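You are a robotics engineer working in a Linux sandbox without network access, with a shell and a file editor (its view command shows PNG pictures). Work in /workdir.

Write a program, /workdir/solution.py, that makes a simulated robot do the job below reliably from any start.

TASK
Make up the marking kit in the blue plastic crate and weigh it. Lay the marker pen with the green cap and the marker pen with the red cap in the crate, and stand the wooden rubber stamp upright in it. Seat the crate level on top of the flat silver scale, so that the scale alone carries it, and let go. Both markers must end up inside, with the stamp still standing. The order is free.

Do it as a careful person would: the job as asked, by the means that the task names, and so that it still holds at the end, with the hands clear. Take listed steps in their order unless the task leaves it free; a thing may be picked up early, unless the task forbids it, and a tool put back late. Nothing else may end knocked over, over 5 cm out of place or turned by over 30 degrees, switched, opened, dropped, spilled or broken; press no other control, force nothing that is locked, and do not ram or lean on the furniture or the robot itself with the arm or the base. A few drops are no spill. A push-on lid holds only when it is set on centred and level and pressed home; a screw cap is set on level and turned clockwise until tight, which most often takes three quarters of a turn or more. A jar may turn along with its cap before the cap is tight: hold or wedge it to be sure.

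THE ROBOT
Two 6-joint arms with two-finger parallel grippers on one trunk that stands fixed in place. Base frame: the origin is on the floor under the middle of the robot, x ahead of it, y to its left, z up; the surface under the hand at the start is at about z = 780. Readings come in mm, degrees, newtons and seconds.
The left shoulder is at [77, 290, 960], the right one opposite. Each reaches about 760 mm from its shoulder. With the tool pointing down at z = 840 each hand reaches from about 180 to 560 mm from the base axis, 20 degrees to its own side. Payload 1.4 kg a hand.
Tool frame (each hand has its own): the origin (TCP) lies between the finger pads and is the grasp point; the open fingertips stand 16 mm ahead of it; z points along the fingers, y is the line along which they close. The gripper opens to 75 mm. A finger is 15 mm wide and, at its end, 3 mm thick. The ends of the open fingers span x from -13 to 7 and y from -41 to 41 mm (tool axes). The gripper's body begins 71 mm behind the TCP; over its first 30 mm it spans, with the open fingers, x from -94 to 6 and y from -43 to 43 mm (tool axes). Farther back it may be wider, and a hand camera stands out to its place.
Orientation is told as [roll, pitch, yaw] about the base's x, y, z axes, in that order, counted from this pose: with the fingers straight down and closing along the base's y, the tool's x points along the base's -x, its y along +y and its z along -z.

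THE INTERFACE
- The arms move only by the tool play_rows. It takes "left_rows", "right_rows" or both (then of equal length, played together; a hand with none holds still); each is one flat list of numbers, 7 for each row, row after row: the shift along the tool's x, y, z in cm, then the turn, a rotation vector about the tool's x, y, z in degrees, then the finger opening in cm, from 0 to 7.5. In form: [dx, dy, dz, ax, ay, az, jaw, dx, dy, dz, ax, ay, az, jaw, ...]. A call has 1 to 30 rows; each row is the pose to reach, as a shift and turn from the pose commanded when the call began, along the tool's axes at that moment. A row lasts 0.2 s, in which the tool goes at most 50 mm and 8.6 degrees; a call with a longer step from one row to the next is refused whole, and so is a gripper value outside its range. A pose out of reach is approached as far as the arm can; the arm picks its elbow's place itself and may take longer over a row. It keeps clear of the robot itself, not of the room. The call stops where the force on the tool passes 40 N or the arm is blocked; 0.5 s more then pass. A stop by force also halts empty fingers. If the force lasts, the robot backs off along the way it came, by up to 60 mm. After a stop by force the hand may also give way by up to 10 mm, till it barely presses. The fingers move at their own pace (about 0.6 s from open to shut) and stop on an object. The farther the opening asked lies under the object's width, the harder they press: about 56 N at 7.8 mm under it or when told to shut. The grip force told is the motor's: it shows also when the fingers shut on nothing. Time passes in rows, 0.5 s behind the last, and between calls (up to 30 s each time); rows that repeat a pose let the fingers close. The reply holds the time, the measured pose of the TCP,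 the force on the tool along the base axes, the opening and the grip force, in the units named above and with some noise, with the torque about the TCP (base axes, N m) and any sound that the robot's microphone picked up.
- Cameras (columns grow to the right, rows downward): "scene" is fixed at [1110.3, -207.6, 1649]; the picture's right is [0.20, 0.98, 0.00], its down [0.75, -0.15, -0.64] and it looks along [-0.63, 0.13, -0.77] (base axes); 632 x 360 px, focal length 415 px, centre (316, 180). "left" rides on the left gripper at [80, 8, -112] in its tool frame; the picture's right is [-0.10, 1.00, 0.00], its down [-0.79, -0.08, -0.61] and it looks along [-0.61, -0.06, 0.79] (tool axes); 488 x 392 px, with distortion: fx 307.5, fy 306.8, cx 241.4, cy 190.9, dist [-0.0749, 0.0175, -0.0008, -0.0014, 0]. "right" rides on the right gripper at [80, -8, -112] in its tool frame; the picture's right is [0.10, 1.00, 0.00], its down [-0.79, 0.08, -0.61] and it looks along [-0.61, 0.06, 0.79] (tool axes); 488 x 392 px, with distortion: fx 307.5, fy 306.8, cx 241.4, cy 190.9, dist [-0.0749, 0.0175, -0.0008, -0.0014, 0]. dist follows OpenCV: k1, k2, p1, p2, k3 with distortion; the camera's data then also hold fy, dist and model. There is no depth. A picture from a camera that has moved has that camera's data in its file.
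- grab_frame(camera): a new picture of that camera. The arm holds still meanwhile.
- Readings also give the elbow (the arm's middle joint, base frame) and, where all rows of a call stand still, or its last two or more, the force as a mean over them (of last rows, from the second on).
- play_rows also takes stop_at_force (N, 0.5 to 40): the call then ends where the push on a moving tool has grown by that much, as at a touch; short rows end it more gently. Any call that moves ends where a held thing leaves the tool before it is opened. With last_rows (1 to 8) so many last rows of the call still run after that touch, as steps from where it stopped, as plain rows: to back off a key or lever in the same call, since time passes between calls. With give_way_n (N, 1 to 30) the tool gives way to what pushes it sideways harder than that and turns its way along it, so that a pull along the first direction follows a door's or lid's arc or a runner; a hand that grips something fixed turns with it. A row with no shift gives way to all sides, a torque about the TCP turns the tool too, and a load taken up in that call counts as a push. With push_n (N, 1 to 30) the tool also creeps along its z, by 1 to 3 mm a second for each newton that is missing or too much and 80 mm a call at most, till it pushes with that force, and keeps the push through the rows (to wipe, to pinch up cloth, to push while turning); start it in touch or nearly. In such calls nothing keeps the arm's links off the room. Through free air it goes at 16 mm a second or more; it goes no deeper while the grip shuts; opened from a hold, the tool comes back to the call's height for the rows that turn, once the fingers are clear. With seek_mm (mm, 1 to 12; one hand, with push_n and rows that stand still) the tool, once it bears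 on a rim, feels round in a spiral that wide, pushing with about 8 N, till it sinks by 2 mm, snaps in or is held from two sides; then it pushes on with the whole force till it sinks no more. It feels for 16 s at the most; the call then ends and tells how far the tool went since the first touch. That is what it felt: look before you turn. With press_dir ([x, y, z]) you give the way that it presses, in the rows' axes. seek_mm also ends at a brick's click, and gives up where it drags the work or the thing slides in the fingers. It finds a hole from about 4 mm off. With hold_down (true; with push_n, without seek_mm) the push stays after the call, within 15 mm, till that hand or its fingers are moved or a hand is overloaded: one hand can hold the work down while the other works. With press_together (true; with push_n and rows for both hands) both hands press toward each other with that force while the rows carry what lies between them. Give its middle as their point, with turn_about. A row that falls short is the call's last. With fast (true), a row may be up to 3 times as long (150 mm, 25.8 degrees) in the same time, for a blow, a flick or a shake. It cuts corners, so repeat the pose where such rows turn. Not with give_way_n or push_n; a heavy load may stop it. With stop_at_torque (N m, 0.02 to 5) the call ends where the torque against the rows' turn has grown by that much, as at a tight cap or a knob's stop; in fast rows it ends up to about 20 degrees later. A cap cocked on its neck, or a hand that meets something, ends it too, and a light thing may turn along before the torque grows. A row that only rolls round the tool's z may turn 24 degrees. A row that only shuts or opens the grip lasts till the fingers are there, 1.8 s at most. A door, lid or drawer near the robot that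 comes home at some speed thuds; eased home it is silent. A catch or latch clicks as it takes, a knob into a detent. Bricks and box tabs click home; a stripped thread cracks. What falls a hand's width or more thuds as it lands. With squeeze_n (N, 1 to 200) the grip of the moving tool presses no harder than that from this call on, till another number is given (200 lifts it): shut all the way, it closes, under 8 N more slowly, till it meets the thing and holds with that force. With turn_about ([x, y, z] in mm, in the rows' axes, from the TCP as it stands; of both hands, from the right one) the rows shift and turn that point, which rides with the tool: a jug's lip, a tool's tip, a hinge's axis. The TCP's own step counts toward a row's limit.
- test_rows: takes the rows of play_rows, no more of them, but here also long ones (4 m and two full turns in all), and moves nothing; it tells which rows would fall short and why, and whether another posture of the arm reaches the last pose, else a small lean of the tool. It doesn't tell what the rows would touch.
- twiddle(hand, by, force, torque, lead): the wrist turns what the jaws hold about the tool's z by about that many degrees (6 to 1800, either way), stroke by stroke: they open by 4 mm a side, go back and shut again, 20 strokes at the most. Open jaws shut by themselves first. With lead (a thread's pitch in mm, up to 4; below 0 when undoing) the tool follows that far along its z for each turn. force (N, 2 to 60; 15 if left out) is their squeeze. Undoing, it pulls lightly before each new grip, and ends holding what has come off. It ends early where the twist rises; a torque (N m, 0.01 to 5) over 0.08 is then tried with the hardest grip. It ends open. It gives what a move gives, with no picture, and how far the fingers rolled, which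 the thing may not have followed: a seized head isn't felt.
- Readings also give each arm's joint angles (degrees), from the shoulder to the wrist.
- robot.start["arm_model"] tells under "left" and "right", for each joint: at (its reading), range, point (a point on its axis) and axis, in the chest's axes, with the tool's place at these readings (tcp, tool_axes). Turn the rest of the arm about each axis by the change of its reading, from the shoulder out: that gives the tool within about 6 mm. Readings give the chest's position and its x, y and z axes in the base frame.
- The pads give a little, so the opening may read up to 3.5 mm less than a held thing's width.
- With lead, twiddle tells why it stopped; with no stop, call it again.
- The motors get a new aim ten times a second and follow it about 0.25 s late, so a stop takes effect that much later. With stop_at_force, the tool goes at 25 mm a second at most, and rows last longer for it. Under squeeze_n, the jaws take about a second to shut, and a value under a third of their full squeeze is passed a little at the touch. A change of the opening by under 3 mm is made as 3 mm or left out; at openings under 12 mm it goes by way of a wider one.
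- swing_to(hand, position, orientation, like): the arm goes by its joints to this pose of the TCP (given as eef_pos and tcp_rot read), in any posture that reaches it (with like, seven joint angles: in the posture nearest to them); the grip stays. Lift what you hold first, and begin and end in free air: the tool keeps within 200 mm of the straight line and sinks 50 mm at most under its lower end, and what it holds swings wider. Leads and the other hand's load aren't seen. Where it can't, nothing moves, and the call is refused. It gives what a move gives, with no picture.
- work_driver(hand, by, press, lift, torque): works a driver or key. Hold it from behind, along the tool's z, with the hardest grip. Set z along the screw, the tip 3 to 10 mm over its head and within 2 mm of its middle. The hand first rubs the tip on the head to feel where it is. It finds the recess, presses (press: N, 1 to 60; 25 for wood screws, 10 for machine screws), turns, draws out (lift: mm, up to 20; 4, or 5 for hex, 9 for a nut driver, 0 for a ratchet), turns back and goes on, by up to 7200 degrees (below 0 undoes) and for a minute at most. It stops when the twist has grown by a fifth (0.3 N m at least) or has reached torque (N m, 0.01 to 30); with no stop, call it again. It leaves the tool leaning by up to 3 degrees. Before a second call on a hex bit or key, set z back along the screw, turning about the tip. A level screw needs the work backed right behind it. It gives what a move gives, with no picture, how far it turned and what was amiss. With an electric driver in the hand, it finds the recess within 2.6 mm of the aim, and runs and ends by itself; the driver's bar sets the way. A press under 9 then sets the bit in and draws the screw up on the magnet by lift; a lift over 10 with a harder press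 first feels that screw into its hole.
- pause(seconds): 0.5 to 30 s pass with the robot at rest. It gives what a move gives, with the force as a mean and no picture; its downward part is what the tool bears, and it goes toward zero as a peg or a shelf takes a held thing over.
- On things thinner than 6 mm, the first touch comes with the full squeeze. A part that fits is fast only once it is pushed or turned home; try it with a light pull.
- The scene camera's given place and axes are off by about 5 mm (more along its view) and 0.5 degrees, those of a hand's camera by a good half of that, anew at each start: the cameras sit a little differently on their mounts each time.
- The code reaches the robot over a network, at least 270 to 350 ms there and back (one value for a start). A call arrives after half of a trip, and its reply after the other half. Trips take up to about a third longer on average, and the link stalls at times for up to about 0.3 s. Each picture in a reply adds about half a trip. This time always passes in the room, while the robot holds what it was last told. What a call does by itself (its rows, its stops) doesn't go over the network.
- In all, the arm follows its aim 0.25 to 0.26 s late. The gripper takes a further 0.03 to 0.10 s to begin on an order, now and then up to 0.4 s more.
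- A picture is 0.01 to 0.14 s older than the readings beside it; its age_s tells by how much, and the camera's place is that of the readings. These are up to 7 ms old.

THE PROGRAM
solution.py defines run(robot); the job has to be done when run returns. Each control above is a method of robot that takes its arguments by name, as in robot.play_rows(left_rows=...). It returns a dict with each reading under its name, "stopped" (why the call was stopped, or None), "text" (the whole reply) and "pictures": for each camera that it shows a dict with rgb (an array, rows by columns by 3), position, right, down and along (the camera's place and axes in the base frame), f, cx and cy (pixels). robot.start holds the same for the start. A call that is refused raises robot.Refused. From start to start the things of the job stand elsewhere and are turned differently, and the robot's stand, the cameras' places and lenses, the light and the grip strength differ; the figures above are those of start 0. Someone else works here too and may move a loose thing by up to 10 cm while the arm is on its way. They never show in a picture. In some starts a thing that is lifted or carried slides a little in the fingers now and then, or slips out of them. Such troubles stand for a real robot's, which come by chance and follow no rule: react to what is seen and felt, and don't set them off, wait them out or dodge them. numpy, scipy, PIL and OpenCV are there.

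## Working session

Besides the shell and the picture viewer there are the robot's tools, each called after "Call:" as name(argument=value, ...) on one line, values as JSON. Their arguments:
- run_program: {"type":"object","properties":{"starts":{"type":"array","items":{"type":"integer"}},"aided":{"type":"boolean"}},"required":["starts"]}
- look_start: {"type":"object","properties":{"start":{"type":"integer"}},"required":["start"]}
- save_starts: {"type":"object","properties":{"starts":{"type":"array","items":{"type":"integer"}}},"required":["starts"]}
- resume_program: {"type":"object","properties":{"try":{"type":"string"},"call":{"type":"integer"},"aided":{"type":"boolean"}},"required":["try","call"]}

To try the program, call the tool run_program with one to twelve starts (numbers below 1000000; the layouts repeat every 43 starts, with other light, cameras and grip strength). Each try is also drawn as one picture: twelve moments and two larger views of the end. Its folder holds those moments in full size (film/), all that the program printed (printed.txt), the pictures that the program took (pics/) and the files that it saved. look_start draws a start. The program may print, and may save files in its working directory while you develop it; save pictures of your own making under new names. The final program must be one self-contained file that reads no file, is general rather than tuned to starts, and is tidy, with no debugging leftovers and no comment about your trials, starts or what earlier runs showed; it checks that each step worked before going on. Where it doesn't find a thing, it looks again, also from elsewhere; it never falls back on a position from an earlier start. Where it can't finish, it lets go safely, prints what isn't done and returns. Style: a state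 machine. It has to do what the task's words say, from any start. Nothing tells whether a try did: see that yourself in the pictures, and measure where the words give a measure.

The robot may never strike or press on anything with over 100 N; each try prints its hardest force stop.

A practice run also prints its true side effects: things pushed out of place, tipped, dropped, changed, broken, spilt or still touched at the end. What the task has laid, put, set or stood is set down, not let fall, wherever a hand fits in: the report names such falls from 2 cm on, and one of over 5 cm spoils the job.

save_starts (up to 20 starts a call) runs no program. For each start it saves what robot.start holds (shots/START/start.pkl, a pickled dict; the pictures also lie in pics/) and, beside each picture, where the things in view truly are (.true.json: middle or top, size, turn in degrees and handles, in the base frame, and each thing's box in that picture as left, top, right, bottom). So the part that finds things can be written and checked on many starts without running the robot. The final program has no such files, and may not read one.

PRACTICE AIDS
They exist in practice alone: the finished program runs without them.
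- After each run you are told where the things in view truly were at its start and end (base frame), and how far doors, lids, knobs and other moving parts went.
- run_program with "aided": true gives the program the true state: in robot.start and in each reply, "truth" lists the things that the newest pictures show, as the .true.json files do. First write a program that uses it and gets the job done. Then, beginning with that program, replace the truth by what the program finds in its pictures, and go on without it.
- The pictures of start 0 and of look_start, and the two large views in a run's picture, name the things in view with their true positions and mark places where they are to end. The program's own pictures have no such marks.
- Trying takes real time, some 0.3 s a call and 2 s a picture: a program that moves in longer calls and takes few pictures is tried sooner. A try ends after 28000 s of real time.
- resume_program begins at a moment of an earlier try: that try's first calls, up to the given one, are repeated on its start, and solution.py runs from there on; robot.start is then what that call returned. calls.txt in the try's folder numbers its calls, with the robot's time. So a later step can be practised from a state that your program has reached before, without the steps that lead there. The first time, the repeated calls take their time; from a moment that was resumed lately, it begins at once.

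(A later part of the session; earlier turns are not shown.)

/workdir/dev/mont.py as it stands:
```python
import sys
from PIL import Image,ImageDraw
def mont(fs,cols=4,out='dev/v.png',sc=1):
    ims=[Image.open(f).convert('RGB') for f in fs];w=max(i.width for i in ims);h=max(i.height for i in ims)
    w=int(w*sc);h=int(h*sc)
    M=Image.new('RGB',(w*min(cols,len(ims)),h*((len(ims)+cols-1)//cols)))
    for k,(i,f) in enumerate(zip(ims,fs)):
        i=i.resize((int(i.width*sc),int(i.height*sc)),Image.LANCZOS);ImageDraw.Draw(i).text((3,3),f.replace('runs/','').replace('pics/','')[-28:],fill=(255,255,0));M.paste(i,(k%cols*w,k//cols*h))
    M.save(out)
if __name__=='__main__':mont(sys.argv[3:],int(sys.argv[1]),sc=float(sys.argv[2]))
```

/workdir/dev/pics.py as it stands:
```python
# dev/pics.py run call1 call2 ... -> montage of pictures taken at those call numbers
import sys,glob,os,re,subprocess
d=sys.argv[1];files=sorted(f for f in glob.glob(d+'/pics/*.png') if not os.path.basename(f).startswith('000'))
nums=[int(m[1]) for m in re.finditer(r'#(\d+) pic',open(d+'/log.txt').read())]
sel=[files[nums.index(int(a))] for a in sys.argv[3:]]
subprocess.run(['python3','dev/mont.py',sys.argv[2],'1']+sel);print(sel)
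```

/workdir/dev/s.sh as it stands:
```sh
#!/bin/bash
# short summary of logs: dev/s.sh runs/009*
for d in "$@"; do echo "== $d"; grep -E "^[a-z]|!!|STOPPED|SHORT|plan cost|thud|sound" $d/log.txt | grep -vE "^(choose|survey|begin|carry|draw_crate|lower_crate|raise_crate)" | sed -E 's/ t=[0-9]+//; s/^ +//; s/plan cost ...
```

Call:
run_program(starts=[9,11,14,15,16,19,21,22,23,24,7,13], aided=true)

```text
start 9: the program ran to its end; ended at 365 s after 151 calls; force stops 0; side effects: none; picture: runs/015_start9/film.png
truly, at the start (base frame, mm): marker pen middle [380.0, -239.0, 789.0], turned -68.0 degrees; route crate top [560.0, 102.0, 792.0], turned 0.0 degrees; marker pen middle [600.0, 332.0, 789.0], turned 0.0 degrees; rubber stamp middle [561.0, 410.0, 819.0], turned -91.0 degrees; plastic crate middle [560.0, 102.0, 865.0], turned 0.0 degrees; kitchen scale middle [665.0, -215.0, 789.0], turned 84.0 degrees
truly, at the end (base frame, mm): marker pen middle [620.0, -194.0, 820.0], turned 133.0 degrees; route crate top [659.0, -180.0, 810.0], turned -1.0 degrees; marker pen middle [541.0, -218.0, 820.0], turned -77.0 degrees; rubber stamp middle [640.0, -138.0, 849.0], turned -137.0 degrees; plastic crate middle [659.0, -180.0, 883.0], turned -1.0 degrees; kitchen scale middle [665.0, -215.0, 789.0], turned 84.0 degrees
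truly, parts that move: kitchen scale tare button slides from 0 (shut) to 2 (open) mm: -0 at the start, -0 to 2 on the way, 2 at the end; print key slides from 0 (shut) to 3 (open) mm: -0 at the start, -0 to -0 on the way, -0 at the end; printer lid turns from 0 (shut) to 105 (open) degrees: -0 at the start, -0 to -0 on the way, -0 at the end; void key slides from 0 (shut) to 3 (open) mm: -0 at the start, -0 to -0 on the way, -0 at the end
Setback in carry: the right arm was stopped: stopped in row 9 (right hand): the held thing left the tool; the commanded pose is now the measured one
Done: the kit is in the crate, and the crate on the scale.
calls 151 pics 41 clock 364.3 setbacks 1

start 11: the program ran to its end; ended at 252 s after 113 calls; force stops 1, the hardest at 40 N; side effects: none; picture: runs/015_start11/film.png
truly, at the start (base frame, mm): marker pen middle [340.0, -309.0, 789.0], turned -90.0 degrees; route crate top [510.0, -39.0, 792.0], turned 0.0 degrees; marker pen middle [574.0, 185.0, 789.0], turned 7.0 degrees; rubber stamp middle [510.0, 270.0, 819.0], turned -179.0 degrees; plastic crate middle [510.0, -39.0, 865.0], turned 0.0 degrees; kitchen scale middle [501.0, -342.0, 789.0], turned 13.0 degrees; kitchen scale tare button middle [588.0, -414.0, 799.0], slid to -0.0 (shut 0.0, open 2.0)
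truly, at the end (base frame, mm): marker pen middle [486.0, -325.0, 818.0], turned 136.0 degrees; route crate top [500.0, -321.0, 810.0], turned 1.0 degrees; marker pen middle [365.0, -329.0, 818.0], turned -88.0 degrees; rubber stamp middle [512.0, -281.0, 849.0], turned -175.0 degrees; plastic crate middle [500.0, -321.0, 883.0], turned 1.0 degrees; kitchen scale middle [501.0, -342.0, 789.0], turned 13.0 degrees
truly, parts that move: kitchen scale tare button slides from 0 (shut) to 2 (open) mm: -0 at the start, -0 to 2 on the way, 2 at the end; print key slides from 0 (shut) to 3 (open) mm: -0 at the start, -0 to -0 on the way, -0 at the end; printer lid turns from 0 (shut) to 105 (open) degrees: -0 at the start, -0 to -0 on the way, -0 at the end
Setback in choose_thing: no grasp reaches the stamp
Setback in choose_thing: no grasp reaches the stamp
Not done: the stamp is not in the crate as it should be
calls 113 pics 34 clock 247.1 setbacks 2

start 14: the program ran to its end; ended at 457 s after 200 calls; force stops 6, the hardest at 40 N; side effects: none; picture: runs/015_start14/film.png
truly, at the start (base frame, mm): marker pen middle [385.0, -304.0, 789.0], turned -7.0 degrees; route crate top [608.0, -50.0, 792.0], turned 0.0 degrees; marker pen middle [568.0, 190.0, 789.0], turned -111.0 degrees; rubber stamp middle [424.0, 305.0, 819.0], turned -172.0 degrees; plastic crate middle [608.0, -50.0, 865.0], turned 0.0 degrees; kitchen scale middle [608.0, -320.0, 789.0], turned 90.0 degrees
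truly, at the end (base frame, mm): marker pen middle [611.0, -338.0, 820.0], turned 132.0 degrees; route crate top [609.0, -313.0, 810.0], turned -1.0 degrees; marker pen middle [486.0, -302.0, 819.0], turned 119.0 degrees; rubber stamp middle [675.0, -277.0, 849.0], turned -178.0 degrees; plastic crate middle [609.0, -313.0, 883.0], turned -1.0 degrees; kitchen scale middle [608.0, -320.0, 789.0], turned 90.0 degrees
truly, parts that move: kitchen scale tare button slides from 0 (shut) to 2 (open) mm: -0 at the start, -0 to 2 on the way, 2 at the end; print key slides from 0 (shut) to 3 (open) mm: -0 at the start, -0 to -0 on the way, -0 at the end
Setback in pick: the fingers did not get the stamp (54 mm)
Setback in pick: the fingers did not get the stamp (61 mm)
Setback in pick: the fingers did not get the stamp (56 mm)
Setback in pick: the fingers did not get the stamp (55 mm)
Setback in pick: the fingers did not get the stamp (41 mm)
Done: the kit is in the crate, and the crate on the scale.
calls 200 pics 53 clock 456.0 setbacks 5

start 15: the program ran to its end; ended at 349 s after 149 calls; force stops 0; side effects: none; picture: runs/015_start15/film.png
truly, at the start (base frame, mm): marker pen middle [347.0, -370.0, 789.0], turned -73.0 degrees; route crate top [510.0, -4.0, 792.0], turned 0.0 degrees; marker pen middle [686.0, 210.0, 789.0], turned 153.0 degrees; rubber stamp middle [435.0, 243.0, 819.0], turned -58.0 degrees; plastic crate middle [510.0, -4.0, 865.0], turned 0.0 degrees; kitchen scale middle [595.0, -285.0, 789.0], turned 85.0 degrees
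truly, at the end (base frame, mm): marker pen middle [564.0, -262.0, 818.0], turned 129.0 degrees; route crate top [600.0, -279.0, 810.0], turned 0.0 degrees; marker pen middle [603.0, -189.0, 818.0], turned -145.0 degrees; rubber stamp middle [669.0, -270.0, 849.0], turned -16.0 degrees; plastic crate middle [599.0, -279.0, 883.0], turned 0.0 degrees; kitchen scale middle [595.0, -285.0, 789.0], turned 85.0 degrees
truly, parts that move: print key slides from 0 (shut) to 3 (open) mm: -0 at the start, -0 to -0 on the way, -0 at the end; kitchen scale tare button slides from 0 (shut) to 2 (open) mm: -0 at the start, -0 to 2 on the way, 2 at the end; printer lid turns from 0 (shut) to 105 (open) degrees: -0 at the start, -0 to -0 on the way, -0 at the end
Setback in pick: the left arm was stopped: stopped in row 7 (left hand): the held thing left the tool; the commanded pose is now the measured one
Setback in draw_crate: the right arm was stopped: stopped in row 10 (right hand): the held thing left the tool; the commanded pose is now the measured one
Setback in lower_crate: the right arm was stopped: out of reach
Done: the kit is in the crate, and the crate on the scale.
calls 149 pics 44 clock 348.2 setbacks 3

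start 16: the program ran to its end; ended at 447 s after 191 calls; force stops 0; side effects: none; picture: runs/015_start16/film.png
truly, at the start (base frame, mm): marker pen middle [466.0, -335.0, 789.0], turned -20.0 degrees; route crate top [599.0, -28.0, 792.0], turned 0.0 degrees; marker pen middle [731.0, 186.0, 789.0], turned -18.0 degrees; rubber stamp middle [651.0, 279.0, 819.0], turned 9.0 degrees; plastic crate middle [599.0, -28.0, 865.0], turned 0.0 degrees; kitchen scale middle [731.0, -328.0, 789.0], turned -92.0 degrees
truly, at the end (base frame, mm): marker pen middle [672.0, -358.0, 820.0], turned 128.0 degrees; route crate top [706.0, -330.0, 810.0], turned -3.0 degrees; marker pen middle [578.0, -351.0, 818.0], turned -84.0 degrees; rubber stamp middle [764.0, -287.0, 849.0], turned -9.0 degrees; plastic crate middle [706.0, -329.0, 883.0], turned -3.0 degrees; kitchen scale middle [731.0, -328.0, 789.0], turned -92.0 degrees
truly, parts that move: kitchen scale tare button slides from 0 (shut) to 2 (open) mm: -0 at the start, -0 to 2 on the way, 2 at the end; left charging contact slides from 0 (shut) to 2 (open) mm: -0 at the start, -0 to -0 on the way, -0 at the end; printer lid turns from 0 (shut) to 105 (open) degrees: -0 at the start, -0 to -0 on the way, -0 at the end
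Done: the kit is in the crate, and the crate on the scale.
calls 191 pics 58 clock 446.3 setbacks 0

start 19: the program ran to its end; ended at 349 s after 152 calls; force stops 1, the hardest at 45 N; side effects: none; picture: runs/015_start19/film.png
truly, at the start (base frame, mm): marker pen middle [379.0, -278.0, 789.0], turned 110.0 degrees; route crate top [577.0, 97.0, 792.0], turned -1.0 degrees; marker pen middle [623.0, 287.0, 789.0], turned -13.0 degrees; rubber stamp middle [438.0, 328.0, 819.0], turned 26.0 degrees; plastic crate middle [577.0, 97.0, 865.0], turned -1.0 degrees; kitchen scale middle [556.0, -245.0, 789.0], turned -86.0 degrees; kitchen scale tare button middle [470.0, -319.0, 799.0], slid to -0.0 (shut 0.0, open 2.0)
truly, at the end (base frame, mm): marker pen middle [540.0, -243.0, 818.0], turned 153.0 degrees; marker pen middle [418.0, -284.0, 818.0], turned -91.0 degrees; rubber stamp middle [598.0, -189.0, 849.0], turned 8.0 degrees; plastic crate middle [558.0, -228.0, 883.0], turned 0.0 degrees; kitchen scale middle [556.0, -245.0, 789.0], turned -86.0 degrees
truly, parts that move: kitchen scale tare button slides from 0 (shut) to 2 (open) mm: -0 at the start, -0 to -0 on the way, -0 at the end; print key slides from 0 (shut) to 3 (open) mm: -0 at the start, -0 to -0 on the way, -0 at the end
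Setback in pick: the left arm was stopped: stopped in row 5 (left hand): the force on the tool passed its limit at 45 N (the readings are from after the stop); the commanded pose is now the measured one
Done: the kit is in the crate, and the crate on the scale.
calls 152 pics 43 clock 348.3 setbacks 1

start 21: the program ran to its end; ended at 249 s after 111 calls; force stops 0; side effects: none; picture: runs/015_start21/film.png
truly, at the start (base frame, mm): marker pen middle [332.0, -247.0, 789.0], turned 105.0 degrees; route crate top [521.0, 137.0, 792.0], turned -179.0 degrees; marker pen middle [550.0, 334.0, 789.0], turned 0.0 degrees; rubber stamp middle [482.0, 406.0, 819.0], turned -12.0 degrees; plastic crate middle [521.0, 137.0, 865.0], turned -179.0 degrees; kitchen scale middle [604.0, -215.0, 789.0], turned 98.0 degrees
truly, at the end (base frame, mm): marker pen middle [584.0, -152.0, 818.0], turned 151.0 degrees; route crate top [609.0, -181.0, 810.0], turned 180.0 degrees; marker pen middle [477.0, -175.0, 819.0], turned -76.0 degrees; rubber stamp middle [668.0, -125.0, 849.0], turned -3.0 degrees; plastic crate middle [609.0, -181.0, 883.0], turned 180.0 degrees; kitchen scale middle [604.0, -215.0, 789.0], turned 98.0 degrees
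truly, parts that move: kitchen scale tare button slides from 0 (shut) to 2 (open) mm: -0 at the start, -0 to 2 on the way, 2 at the end; printer lid turns from 0 (shut) to 105 (open) degrees: -0 at the start, -0 to -0 on the way, -0 at the end
Done: the kit is in the crate, and the crate on the scale.
calls 111 pics 33 clock 248.7 setbacks 0

start 22: the program ran to its end; ended at 237 s after 104 calls; force stops 1, the hardest at 40 N; side effects: none; picture: runs/015_start22/film.png
truly, at the start (base frame, mm): marker pen middle [366.0, -344.0, 789.0], turned 103.0 degrees; route crate top [477.0, 33.0, 792.0], turned -1.0 degrees; marker pen middle [550.0, 263.0, 789.0], turned 0.0 degrees; rubber stamp middle [436.0, 243.0, 819.0], turned 176.0 degrees; plastic crate middle [477.0, 33.0, 865.0], turned -1.0 degrees; kitchen scale middle [563.0, -283.0, 789.0], turned -176.0 degrees; kitchen scale tare button middle [489.0, -198.0, 799.0], slid to -0.0 (shut 0.0, open 2.0)
truly, at the end (base frame, mm): marker pen middle [569.0, -254.0, 818.0], turned 137.0 degrees; route crate top [557.0, -243.0, 810.0], turned 0.0 degrees; marker pen middle [460.0, -244.0, 819.0], turned -76.0 degrees; rubber stamp middle [625.0, -195.0, 849.0], turned -180.0 degrees; plastic crate middle [557.0, -243.0, 883.0], turned 0.0 degrees; kitchen scale middle [563.0, -283.0, 789.0], turned -176.0 degrees
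truly, parts that move: kitchen scale tare button slides from 0 (shut) to 2 (open) mm: -0 at the start, -0 to 2 on the way, 2 at the end; left charging contact slides from 0 (shut) to 2 (open) mm: -0 at the start, -0 to -0 on the way, -0 at the end; print key slides from 0 (shut) to 3 (open) mm: -0 at the start, -0 to -0 on the way, -0 at the end; printer lid turns from 0 (shut) to 105 (open) degrees: -0 at the start, -0 to -0 on the way, -0 at the end
Done: the kit is in the crate, and the crate on the scale.
calls 104 pics 30 clock 235.9 setbacks 0

start 23: the program ran to its end; ended at 291 s after 130 calls; force stops 0; side effects: none; picture: runs/015_start23/film.png
truly, at the start (base frame, mm): marker pen middle [377.0, -247.0, 789.0], turned -69.0 degrees; route crate top [560.0, 43.0, 792.0], turned 0.0 degrees; marker pen middle [600.0, 243.0, 789.0], turned -7.0 degrees; rubber stamp middle [444.0, 253.0, 819.0], turned -118.0 degrees; plastic crate middle [560.0, 43.0, 865.0], turned 0.0 degrees; kitchen scale middle [560.0, -227.0, 789.0], turned 90.0 degrees; kitchen scale tare button middle [650.0, -159.0, 799.0], slid to -0.0 (shut 0.0, open 2.0)
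truly, at the end (base frame, mm): marker pen middle [546.0, -192.0, 818.0], turned -39.0 degrees; route crate top [559.0, -224.0, 810.0], turned 1.0 degrees; marker pen middle [452.0, -270.0, 819.0], turned -106.0 degrees; rubber stamp middle [575.0, -137.0, 849.0], turned 43.0 degrees; plastic crate middle [559.0, -224.0, 883.0], turned 1.0 degrees; kitchen scale middle [560.0, -227.0, 789.0], turned 90.0 degrees
truly, parts that move: kitchen scale tare button slides from 0 (shut) to 2 (open) mm: -0 at the start, -0 to 2 on the way, 2 at the end
Done: the kit is in the crate, and the crate on the scale.
calls 130 pics 36 clock 290.2 setbacks 0

start 24: the program ran to its end; ended at 228 s after 103 calls; force stops 0; side effects: none; picture: runs/015_start24/film.png
truly, at the start (base frame, mm): marker pen middle [282.0, -292.0, 789.0], turned -88.0 degrees; route crate top [467.0, 38.0, 792.0], turned 177.0 degrees; marker pen middle [571.0, 301.0, 789.0], turned -95.0 degrees; rubber stamp middle [285.0, 317.0, 819.0], turned -157.0 degrees; plastic crate middle [467.0, 38.0, 865.0], turned 177.0 degrees; kitchen scale middle [505.0, -285.0, 789.0], turned -87.0 degrees; kitchen scale tare button middle [418.0, -357.0, 799.0], slid to -0.0 (shut 0.0, open 2.0)
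truly, at the end (base frame, mm): marker pen middle [512.0, -275.0, 818.0], turned 144.0 degrees; route crate top [507.0, -239.0, 810.0], turned -179.0 degrees; marker pen middle [466.0, -116.0, 819.0], turned -177.0 degrees; rubber stamp middle [570.0, -265.0, 849.0], turned -91.0 degrees; plastic crate middle [507.0, -239.0, 883.0], turned -179.0 degrees; kitchen scale middle [505.0, -285.0, 789.0], turned -87.0 degrees
truly, parts that move: kitchen scale tare button slides from 0 (shut) to 2 (open) mm: -0 at the start, -0 to -0 on the way, -0 at the end
Done: the kit is in the crate, and the crate on the scale.
calls 103 pics 30 clock 227.7 setbacks 0

start 7: the program ran to its end; ended at 360 s after 156 calls; force stops 0; side effects: none; picture: runs/015_start7/film.png
truly, at the start (base frame, mm): marker pen middle [421.0, -329.0, 789.0], turned -146.0 degrees; route crate top [628.0, -76.0, 792.0], turned -177.0 degrees; marker pen middle [743.0, 193.0, 789.0], turned -105.0 degrees; rubber stamp middle [436.0, 157.0, 819.0], turned -57.0 degrees; plastic crate middle [628.0, -76.0, 865.0], turned -177.0 degrees; kitchen scale middle [648.0, -393.0, 789.0], turned -76.0 degrees; kitchen scale tare button middle [576.0, -481.0, 799.0], slid to -0.0 (shut 0.0, open 2.0)
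truly, at the end (base frame, mm): marker pen middle [677.0, -454.0, 818.0], turned 132.0 degrees; route crate top [647.0, -381.0, 810.0], turned 177.0 degrees; marker pen middle [584.0, -366.0, 819.0], turned 59.0 degrees; rubber stamp middle [762.0, -364.0, 849.0], turned -15.0 degrees; plastic crate middle [647.0, -381.0, 883.0], turned 177.0 degrees; kitchen scale middle [648.0, -393.0, 789.0], turned -76.0 degrees
truly, parts that move: kitchen scale tare button slides from 0 (shut) to 2 (open) mm: -0 at the start, -0 to 2 on the way, 2 at the end; print key slides from 0 (shut) to 3 (open) mm: -0 at the start, -0 to -0 on the way, -0 at the end; printer lid turns from 0 (shut) to 105 (open) degrees: -0 at the start, -0 to -0 on the way, -0 at the end
Done: the kit is in the crate, and the crate on the scale.
calls 156 pics 43 clock 359.6 setbacks 0

start 13: the program ran to its end; ended at 271 s after 118 calls; force stops 0; side effects: none; picture: runs/015_start13/film.png
truly, at the start (base frame, mm): marker pen middle [397.0, -267.0, 789.0], turned -90.0 degrees; route crate top [560.0, 60.0, 792.0], turned 0.0 degrees; marker pen middle [650.0, 301.0, 789.0], turned -99.0 degrees; rubber stamp middle [489.0, 324.0, 819.0], turned -131.0 degrees; plastic crate middle [560.0, 60.0, 865.0], turned 0.0 degrees; kitchen scale middle [549.0, -229.0, 789.0], turned -93.0 degrees; kitchen scale tare button middle [455.0, -292.0, 799.0], slid to -0.0 (shut 0.0, open 2.0)
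truly, at the end (base frame, mm): marker pen middle [424.0, -270.0, 790.0], turned -93.0 degrees; route crate top [563.0, -218.0, 810.0], turned -3.0 degrees; marker pen middle [483.0, -185.0, 820.0], turned 76.0 degrees; rubber stamp middle [566.0, -214.0, 849.0], turned 151.0 degrees; plastic crate middle [563.0, -218.0, 883.0], turned -3.0 degrees; kitchen scale middle [560.0, -228.0, 789.0], turned -91.0 degrees
truly, parts that move: kitchen scale tare button slides from 0 (shut) to 2 (open) mm: -0 at the start, -0 to -0 on the way, -0 at the end; printer lid turns from 0 (shut) to 105 (open) degrees: -0 at the start, -0 to -0 on the way, -0 at the end
Setback in pick: the fingers did not get the green marker (0 mm)
Setback in rake: the green marker is out of reach
Setback in rake: the green marker is out of reach
Setback in rake: the green marker is out of reach
Setback in rake: the green marker is out of reach
Setback in rake: the green marker is out of reach
Setback in rake: the green marker is out of reach
Done: the kit is in the crate, and the crate on the scale.
calls 118 pics 36 clock 270.3 setbacks 7
```

```bash
cd /workdir; dev/s.sh runs/015_start{11,14,19,22,13} | sed -E 's/stopped in row [0-9]+ \((left|right) hand\): the force on the tool passed its limit at//g; s/\(the readings[^;]*; the commanded pose is now the measured one//g' | cut -c1-1100; sed -n '/^pick/,/^survey/p' runs/015_start13/log.txt | head -24 | cut -c1-140
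```

```text
== runs/015_start11
search #5 stamp;pick #7 green;c 1.6 tilt 14  [321 -309 796] r sq40;#17 STOPPED  40 N ;#17 SHORT stopped in row 1 (right hand) the force on the tool passed its limit at 40 N ;set_down #24 ;c 0.5 tilt 0 at [-20 -20 21];pick #33 red;c 3.8 tilt 23  [585 198 795] l sq40;set_down #45 ;c 1.1 tilt 24 at [-120 -19 21];pick #54 stamp;c 2.9 tilt 23  [494 260 791] l sq40;set_down #66 ;c 1.6 tilt 22 at [20 40 12];!! Setback('no grasp reaches the stamp');recover #74 ;!! Setback('no grasp reaches the stamp');recover #76 ;grip_crate #78 ;check_kit #111 ;finish #113 ;

== runs/015_start14
search #5 stamp;grip_crate #7 ;pick #28 green;c 0.4 tilt 0  [388 -301 796] r sq40;set_down #40 ;c 0.4 tilt 0 at [2 -21 21];pick #49 red;c 6.6 tilt 14  [570 189 796] l sq40;set_down #63 ;c 1.9 tilt 9 at [-121 0 21];pick #72 stamp;c 2.3 tilt 30  [412 293 786] l sq40;#80 STOPPED  40 N ;#80 SHORT stopped in row 1 (left hand) the force on the tool passed its limit at 40 N ;!! Setback('the fingers did not get the stamp (54 mm)');recover #80 ;pick #86 stamp;c 2.3 tilt 30  [423 303 786] l sq40;#94 STOPPED  40 N ;#94 SHORT stopped in row 1 (left hand) the force on the tool passed its limit at 40 N ;!! Setback('the fingers did not get the stamp (61 mm)');recover #94 ;pick #100 stamp;c 2.3 tilt 30  [422 301 786] l sq40;#108 STOPPED  40 N ;#108 SHORT stopped in row 1 (left hand) the force on the tool passed its limit at 40 N (the readings are from after the stop); the commande

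== runs/015_start19
pick #5 green;c 2.4 tilt 17  [359 -286 796] r sq40;set_down #17 ;c 2.0 tilt 23 at [-20 -20 21];pick #26 red;c 7.9 tilt 26 RELAY [581 295 795] l sq40;set_down #38 ;c 0.0 tilt 23 at [-156 358 9];pick #46 red;c 2.2 tilt 24  [402 456 795] l sq40;set_down #58 ;c 1.8 tilt 24 at [-120 -40 21];pick #67 stamp;c 5.2 tilt 33  [410 324 793] l sq40;#74 STOPPED  45 N ;#74 SHORT stopped in row 5 (left hand) the force on the tool passed its limit at 45 N ;!! Setback('the left arm was stopped:  45 N ');recover #74 ;pick #79 stamp;c 4.9 tilt 33  [411 323 792] l sq40;pick #84 stamp;c 24.0 tilt 41 RELAY [402 320 785] l sq20;search #89 stamp;pick #92 stamp;c 4.6 tilt 18  [423 328 789] l sq40;set_down #106 ;c 2.9 tilt 27 at [40 41 12];grip_crate #114 ;check_kit #147 ;finish #152 ;

== runs/015_start22
pick #5 green;c 0.7 tilt 8  [374 -332 796] r sq40;set_down #17 ;c 0.6 tilt 12 at [0 -20 21];pick #26 red;c 3.1 tilt 10  [549 273 796] l sq40;set_down #38 ;c 1.0 tilt 12 at [-100 -22 21];pick #46 stamp;c 5.4 tilt 27  [429 261 796] l sq40;#54 STOPPED  40 N ;#54 SHORT stopped in row 1 (left hand) the force on the tool passed its limit at 40 N ;set_down #60 ;c 1.3 tilt 22 at [60 40 12];grip_crate #68 ;check_kit #99 ;finish #104 ;

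== runs/015_start13
search #5 stamp;pick #7 green;c 7.3 tilt 20  [385 -262 796] r sq40;!! Setback('the fingers did not get the green marker (0 mm)');recover #19 ;pick #24 red;c 4.8 tilt 21  [652 334 796] l sq40;set_down #39 ;c 0.5 tilt 0 at [-80 20 21];pick #47 stamp;c 3.1 tilt 23  [478 328 793] l sq40;set_down #59 ;c 0.9 tilt 22 at [0 0 12];rake #67 green;!! Setback('the green marker is out of reach');recover #67 ;rake #69 green;!! Setback('the green marker is out of reach');recover #69 ;rake #71 green;!! Setback('the green marker is out of reach');recover #71 ;rake #73 green;!! Setback('the green marker is out of reach');recover #73 ;rake #75 green;!! Setback('the green marker is out of reach');recover #75 ;rake #77 green;!! Setback('the green marker is out of reach');recover #77 ;grip_crate #79 ;check_kit #110 ;finish #118 ;

pick #7 t=18 green
   plan cost 7.3 tilt 20 into=True tool [385 -262 796] r sq40
   #8 l n=16 at [213 426 1062] off [3 -0 -0] [0 -0 0] F [0 4 4] w 75.1
   #10 r n=2 at [211 -426 1063] off [1 1 1] [0 0 -0] F [0 -0 1] w 49.9
   #11 r n=22 at [366 -240 863] off [0 1 2] [1 -0 -1] F [-0 -0 2] w 49.9
   #12 pic right
   spot green 0.92 [396 -252 789] yaw -93 up 1.0 err [-1 15] -3 | true [397 -267 789] tilt 0
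   #13 r n=4 at [383 -243 824] off [-4 2 0] [0 0 1] F [-3 -2 0] w 49.9
      nudge miss [-3.6 0.6 -2.2]
   #14 pic right
   spot green 0.90 [392 -256 789] yaw -95 up 1.0 err [-5 11] -5 | true [397 -267 789] tilt 0
   #15 r n=2 at [388 -251 813] off [-2 2 1] [0 0 1] F [1 0 1] w 49.9
      nudge miss [2.1 0.5 0.7]
   #16 r n=4 at [392 -254 806] off [1 4 14] [-0 -1 0] F [-4 2 10] w 49.9
      nudge miss [2.3 2.1 12.6]
   #17 r n=2 at [401 -255 807] off [10 3 15] [-1 -3 0] F [-1 4 7] w 31.0
   #18 r n=1 at [401 -255 807] off [10 3 17] [-1 -3 0] F [-3 2 9] w 31.0
   #19 r n=4 at [403 -257 808] off [12 1 19] [-2 -4 0] F [-2 2 9] w 0.0
   !! Setback('the fingers did not get the green marker (0 mm)')
recover #19 t=50 
   #20 r n=2 at [395 -258 802] off [4 -0 12] [-2 -1 0] F [-1 3 7] w 60.0
   #21 r n=9 at [386 -250 865] off [-1 -2 -6] [-0 1 0] F [-2 -1 -2] w 60.0
survey #21 t=55 
pick #24 t=61 red
```

```bash
cd /workdir; sed -n '/^pick #72/,/^recover/p' runs/015_start14/log.txt | grep -v "#7[34] " | cut -c1-130;  sed -n '/^pick #67/,/^recover/p' runs/015_start19/log.txt | tail -9 | cut -c1-130; sed -n '/^set_down #66/,/^choose /p' runs/015_start11/log.txt | grep spot | cut -c1-130; sed -n '/^check_kit/,$p' runs/015_start13/log.txt | grep spot; python3 dev/pics.py runs/015_start14 3 76 78 90 >/dev/null; cp dev/v.png dev/m0.png; python3 dev/pics.py runs/015_start13 3 12 14 23 >/dev/null; cp dev/v.png dev/m1.png; python3 dev/mont.py 1 1 dev/m0.png dev/m1.png
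```

```text
pick #72 t=170 stamp
   plan cost 2.3 tilt 30 into=True tool [412 293 786] l sq40
   #75 pic left
   spot stamp 0.93 [425 301 771] yaw 6 up 1.0 err [1 -4] -2 | true [424 305 819] tilt 0
   #76 l n=4 at [382 295 841] off [-3 -1 0] [0 0 -0] F [-4 -1 1] w 74.9
      nudge miss [-4.5 -1.8 -3.8]
   #77 pic left
   spot stamp 0.77 [428 304 770] yaw 7 up 1.0 err [4 -1] -1 | true [424 305 819] tilt 0
   #78 l n=5 at [413 301 801] off [-4 -2 0] [-0 0 -0] F [-4 -1 1] w 74.9
      nudge miss [-1.3 -0.6 -0.3]
   #79 l n=4 at [418 302 793] off [-9 -3 12] [-0 1 -1] F [-15 0 16] w 74.4
      nudge miss [-4.8 -1.0 11.6]
   #80 STOPPED stopped in row 1 (left hand): the force on the tool passed its limit at 40 N (the readings are from after the stop)
   #80 SHORT stopped in row 1 (left hand) the force on the tool passed its limit at 40 N (the readings are from after the stop); t
   #80 l n=4 at [420 301 794] off [-7 -3 12] [-1 1 -1] F [-0 -0 1] w 54.0
   !! Setback('the fingers did not get the stamp (54 mm)')
recover #80 t=190 
   #72 pic left
   spot stamp 0.64 [434 328 764] yaw 27 up 1.0 err [-4 0] 1 | true [438 328 819] tilt 0
   #73 l n=5 at [412 327 797] off [-8 0 5] [-0 1 -0] F [-12 -2 11] w 74.4
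      nudge miss [-7.4 0.3 3.4]
   #74 STOPPED stopped in row 5 (left hand): the force on the tool passed its limit at 45 N (the readings are from after the stop)
   #74 SHORT stopped in row 5 (left hand) the force on the tool passed its limit at 45 N (the readings are from after the stop); t
   #74 l n=5 at [410 326 797] off [-27 -0 23] [-0 5 1] F [-2 -0 5] w 74.4
   !! Setback('the left arm was stopped: stopped in row 5 (left hand): the force on the tool passed its limit at 45 N (the reading
recover #74 t=184 
   spot stamp 0.95 [1107 -67 808] yaw 76 up 0.0 IN err [547 -56] 71 | true [523 -1 831] tilt 0
   spot stamp 0.90 [576 -200 803] yaw -25 up 1.0 IN err [10 14] 4 | true [566 -214 849] tilt 0
   spot red 0.84 [489 -171 819] yaw 75 up 1.0 IN err [6 14] -1 | true [483 -185 820] tilt 72
   spot green 0.30 [489 -299 819] yaw -4 up 1.0 IN err [65 -29] 89 | true [424 -270 790] tilt 126
   spot green 0.46 [432 -277 819] yaw -93 up 1.0 IN err [8 -7] 0 | true [424 -270 790] tilt 126Traceback (most recent call last):
  File "/workdir/dev/pics.py", line 5, in <module>
    sel=[files[nums.index(int(a))] for a in sys.argv[3:]]
               ~~~~~~~~~~^^^^^^^^
ValueError: 76 is not in list
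Traceback (most recent call last):
  File "/workdir/dev/pics.py", line 5, in <module>
    sel=[files[nums.index(int(a))] for a in sys.argv[3:]]
               ~~~~~~~~~~^^^^^^^^
ValueError: 23 is not in list
```

View /workdir/dev/v.png

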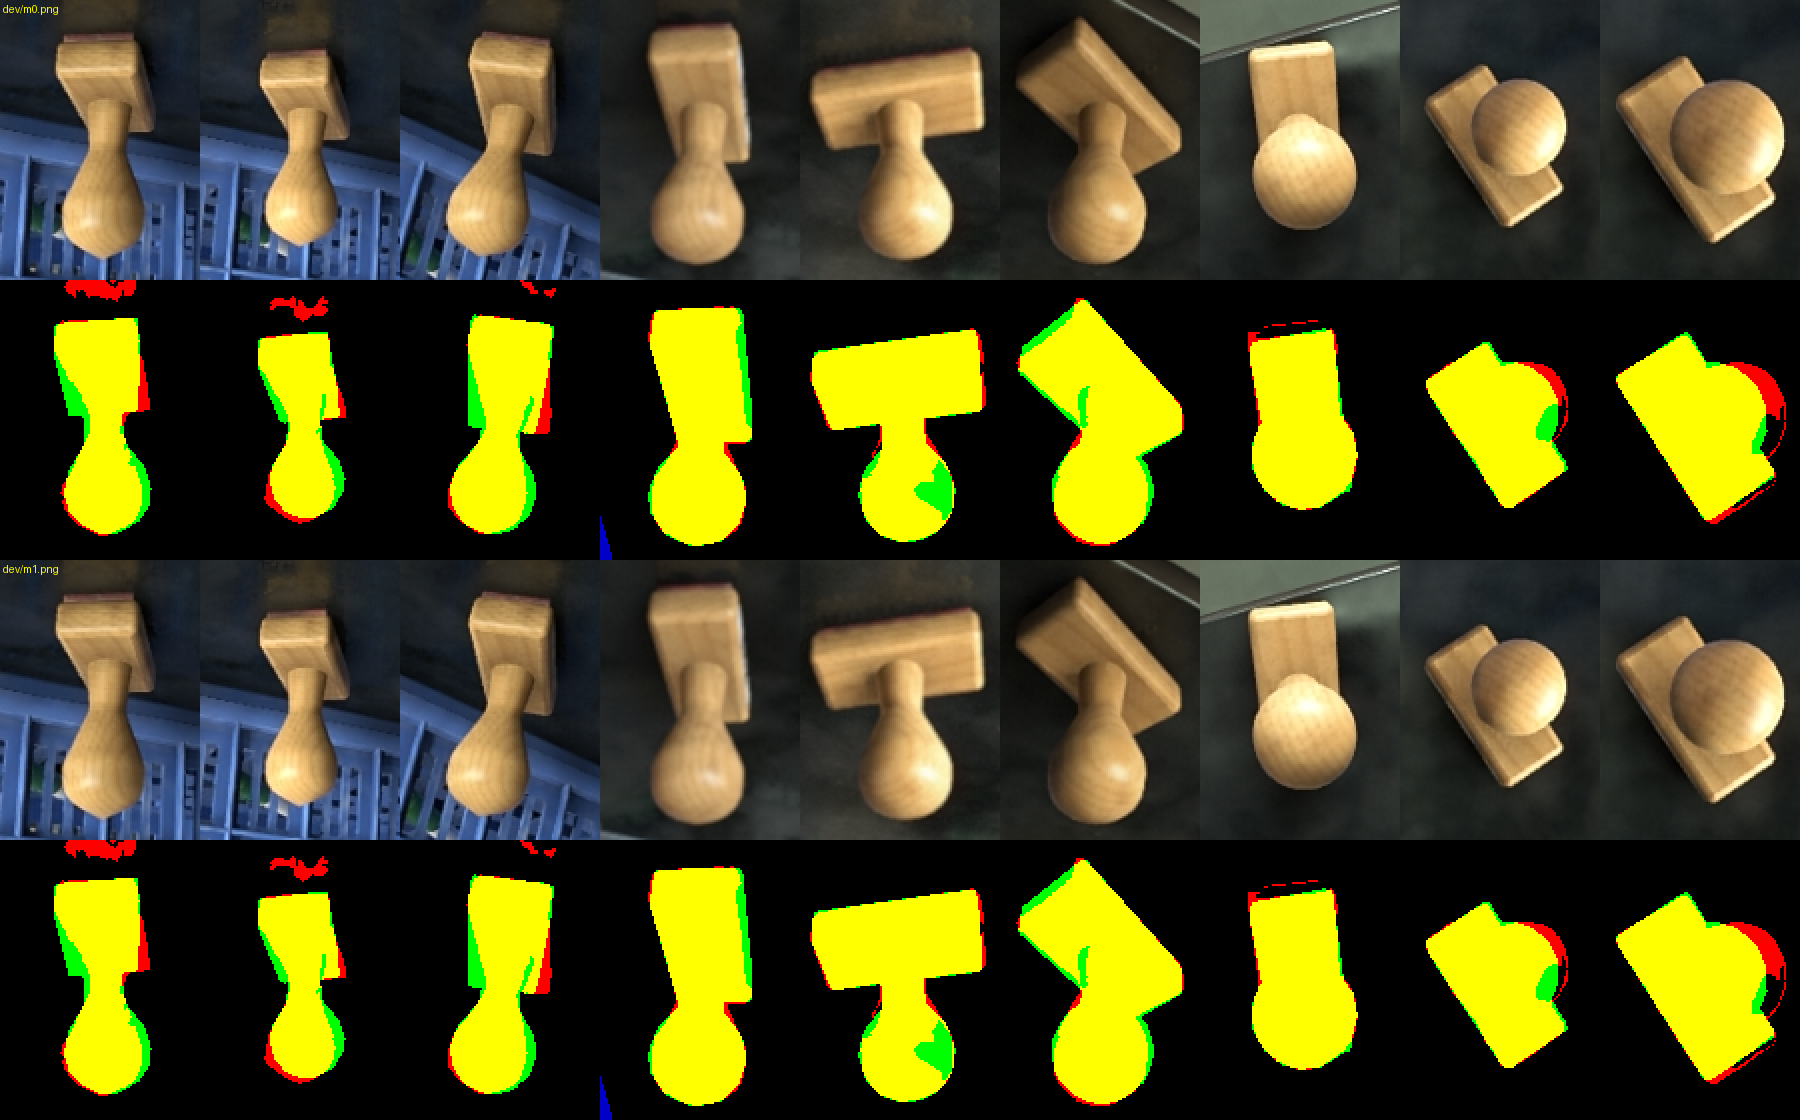

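```bash
cd /workdir; grep -n " pic " runs/015_start11/log.txt | sed -n '17,22p' | tr '\n' ' '; python3 dev/pics.py runs/015_start14 3 75 77 >/dev/null; cp dev/v.png dev/m0.png; python3 dev/pics.py runs/015_start13 3 12 14 >/dev/null; cp dev/v.png dev/m1.png; python3 dev/mont.py 1 0.8 dev/m0.png dev/m1.png; grep -A12 "^set_down #66" runs/015_start11/log.txt | cut -c1-140
```

```text
142:   #74 pic scene 152:   #76 pic scene 162:   #78 pic scene 172:   #81 pic scene 174:   #82 pic right 183:   #87 pic scene set_down #66 t=164 
   plan cost 1.6 tilt 22 at [20 40 12]
   #67 l n=3 at [521 -1 828] off [-0 -3 5] [-1 -0 -0] F [6 -6 -1] w 29.4
      nudge miss [-0.0 -3.1 1.7]
   #68 l n=6 at [521 2 809] off [0 -3 7] [-1 -0 0] F [1 -0 2] w 29.4
      nudge miss [0.3 0.1 1.8]
   #69 l n=2 at [521 3 809] off [0 -2 7] [-1 -0 0] F [-1 -0 2] w 67.6
   #70 l n=12 at [480 5 894] off [-1 2 -12] [1 1 -0] F [1 -0 -2] w 67.6
   #71 pic left
   spot stamp 0.95 [1107 -67 808] yaw 76 up 0.0 IN err [547 -56] 71 | true [523 -1 831] tilt 0
survey #71 t=172 
   #72 l n=28 at [213 428 1064] off [3 2 2] [0 -0 0] F [2 0 2] w 67.6
   #74 pic scene
```

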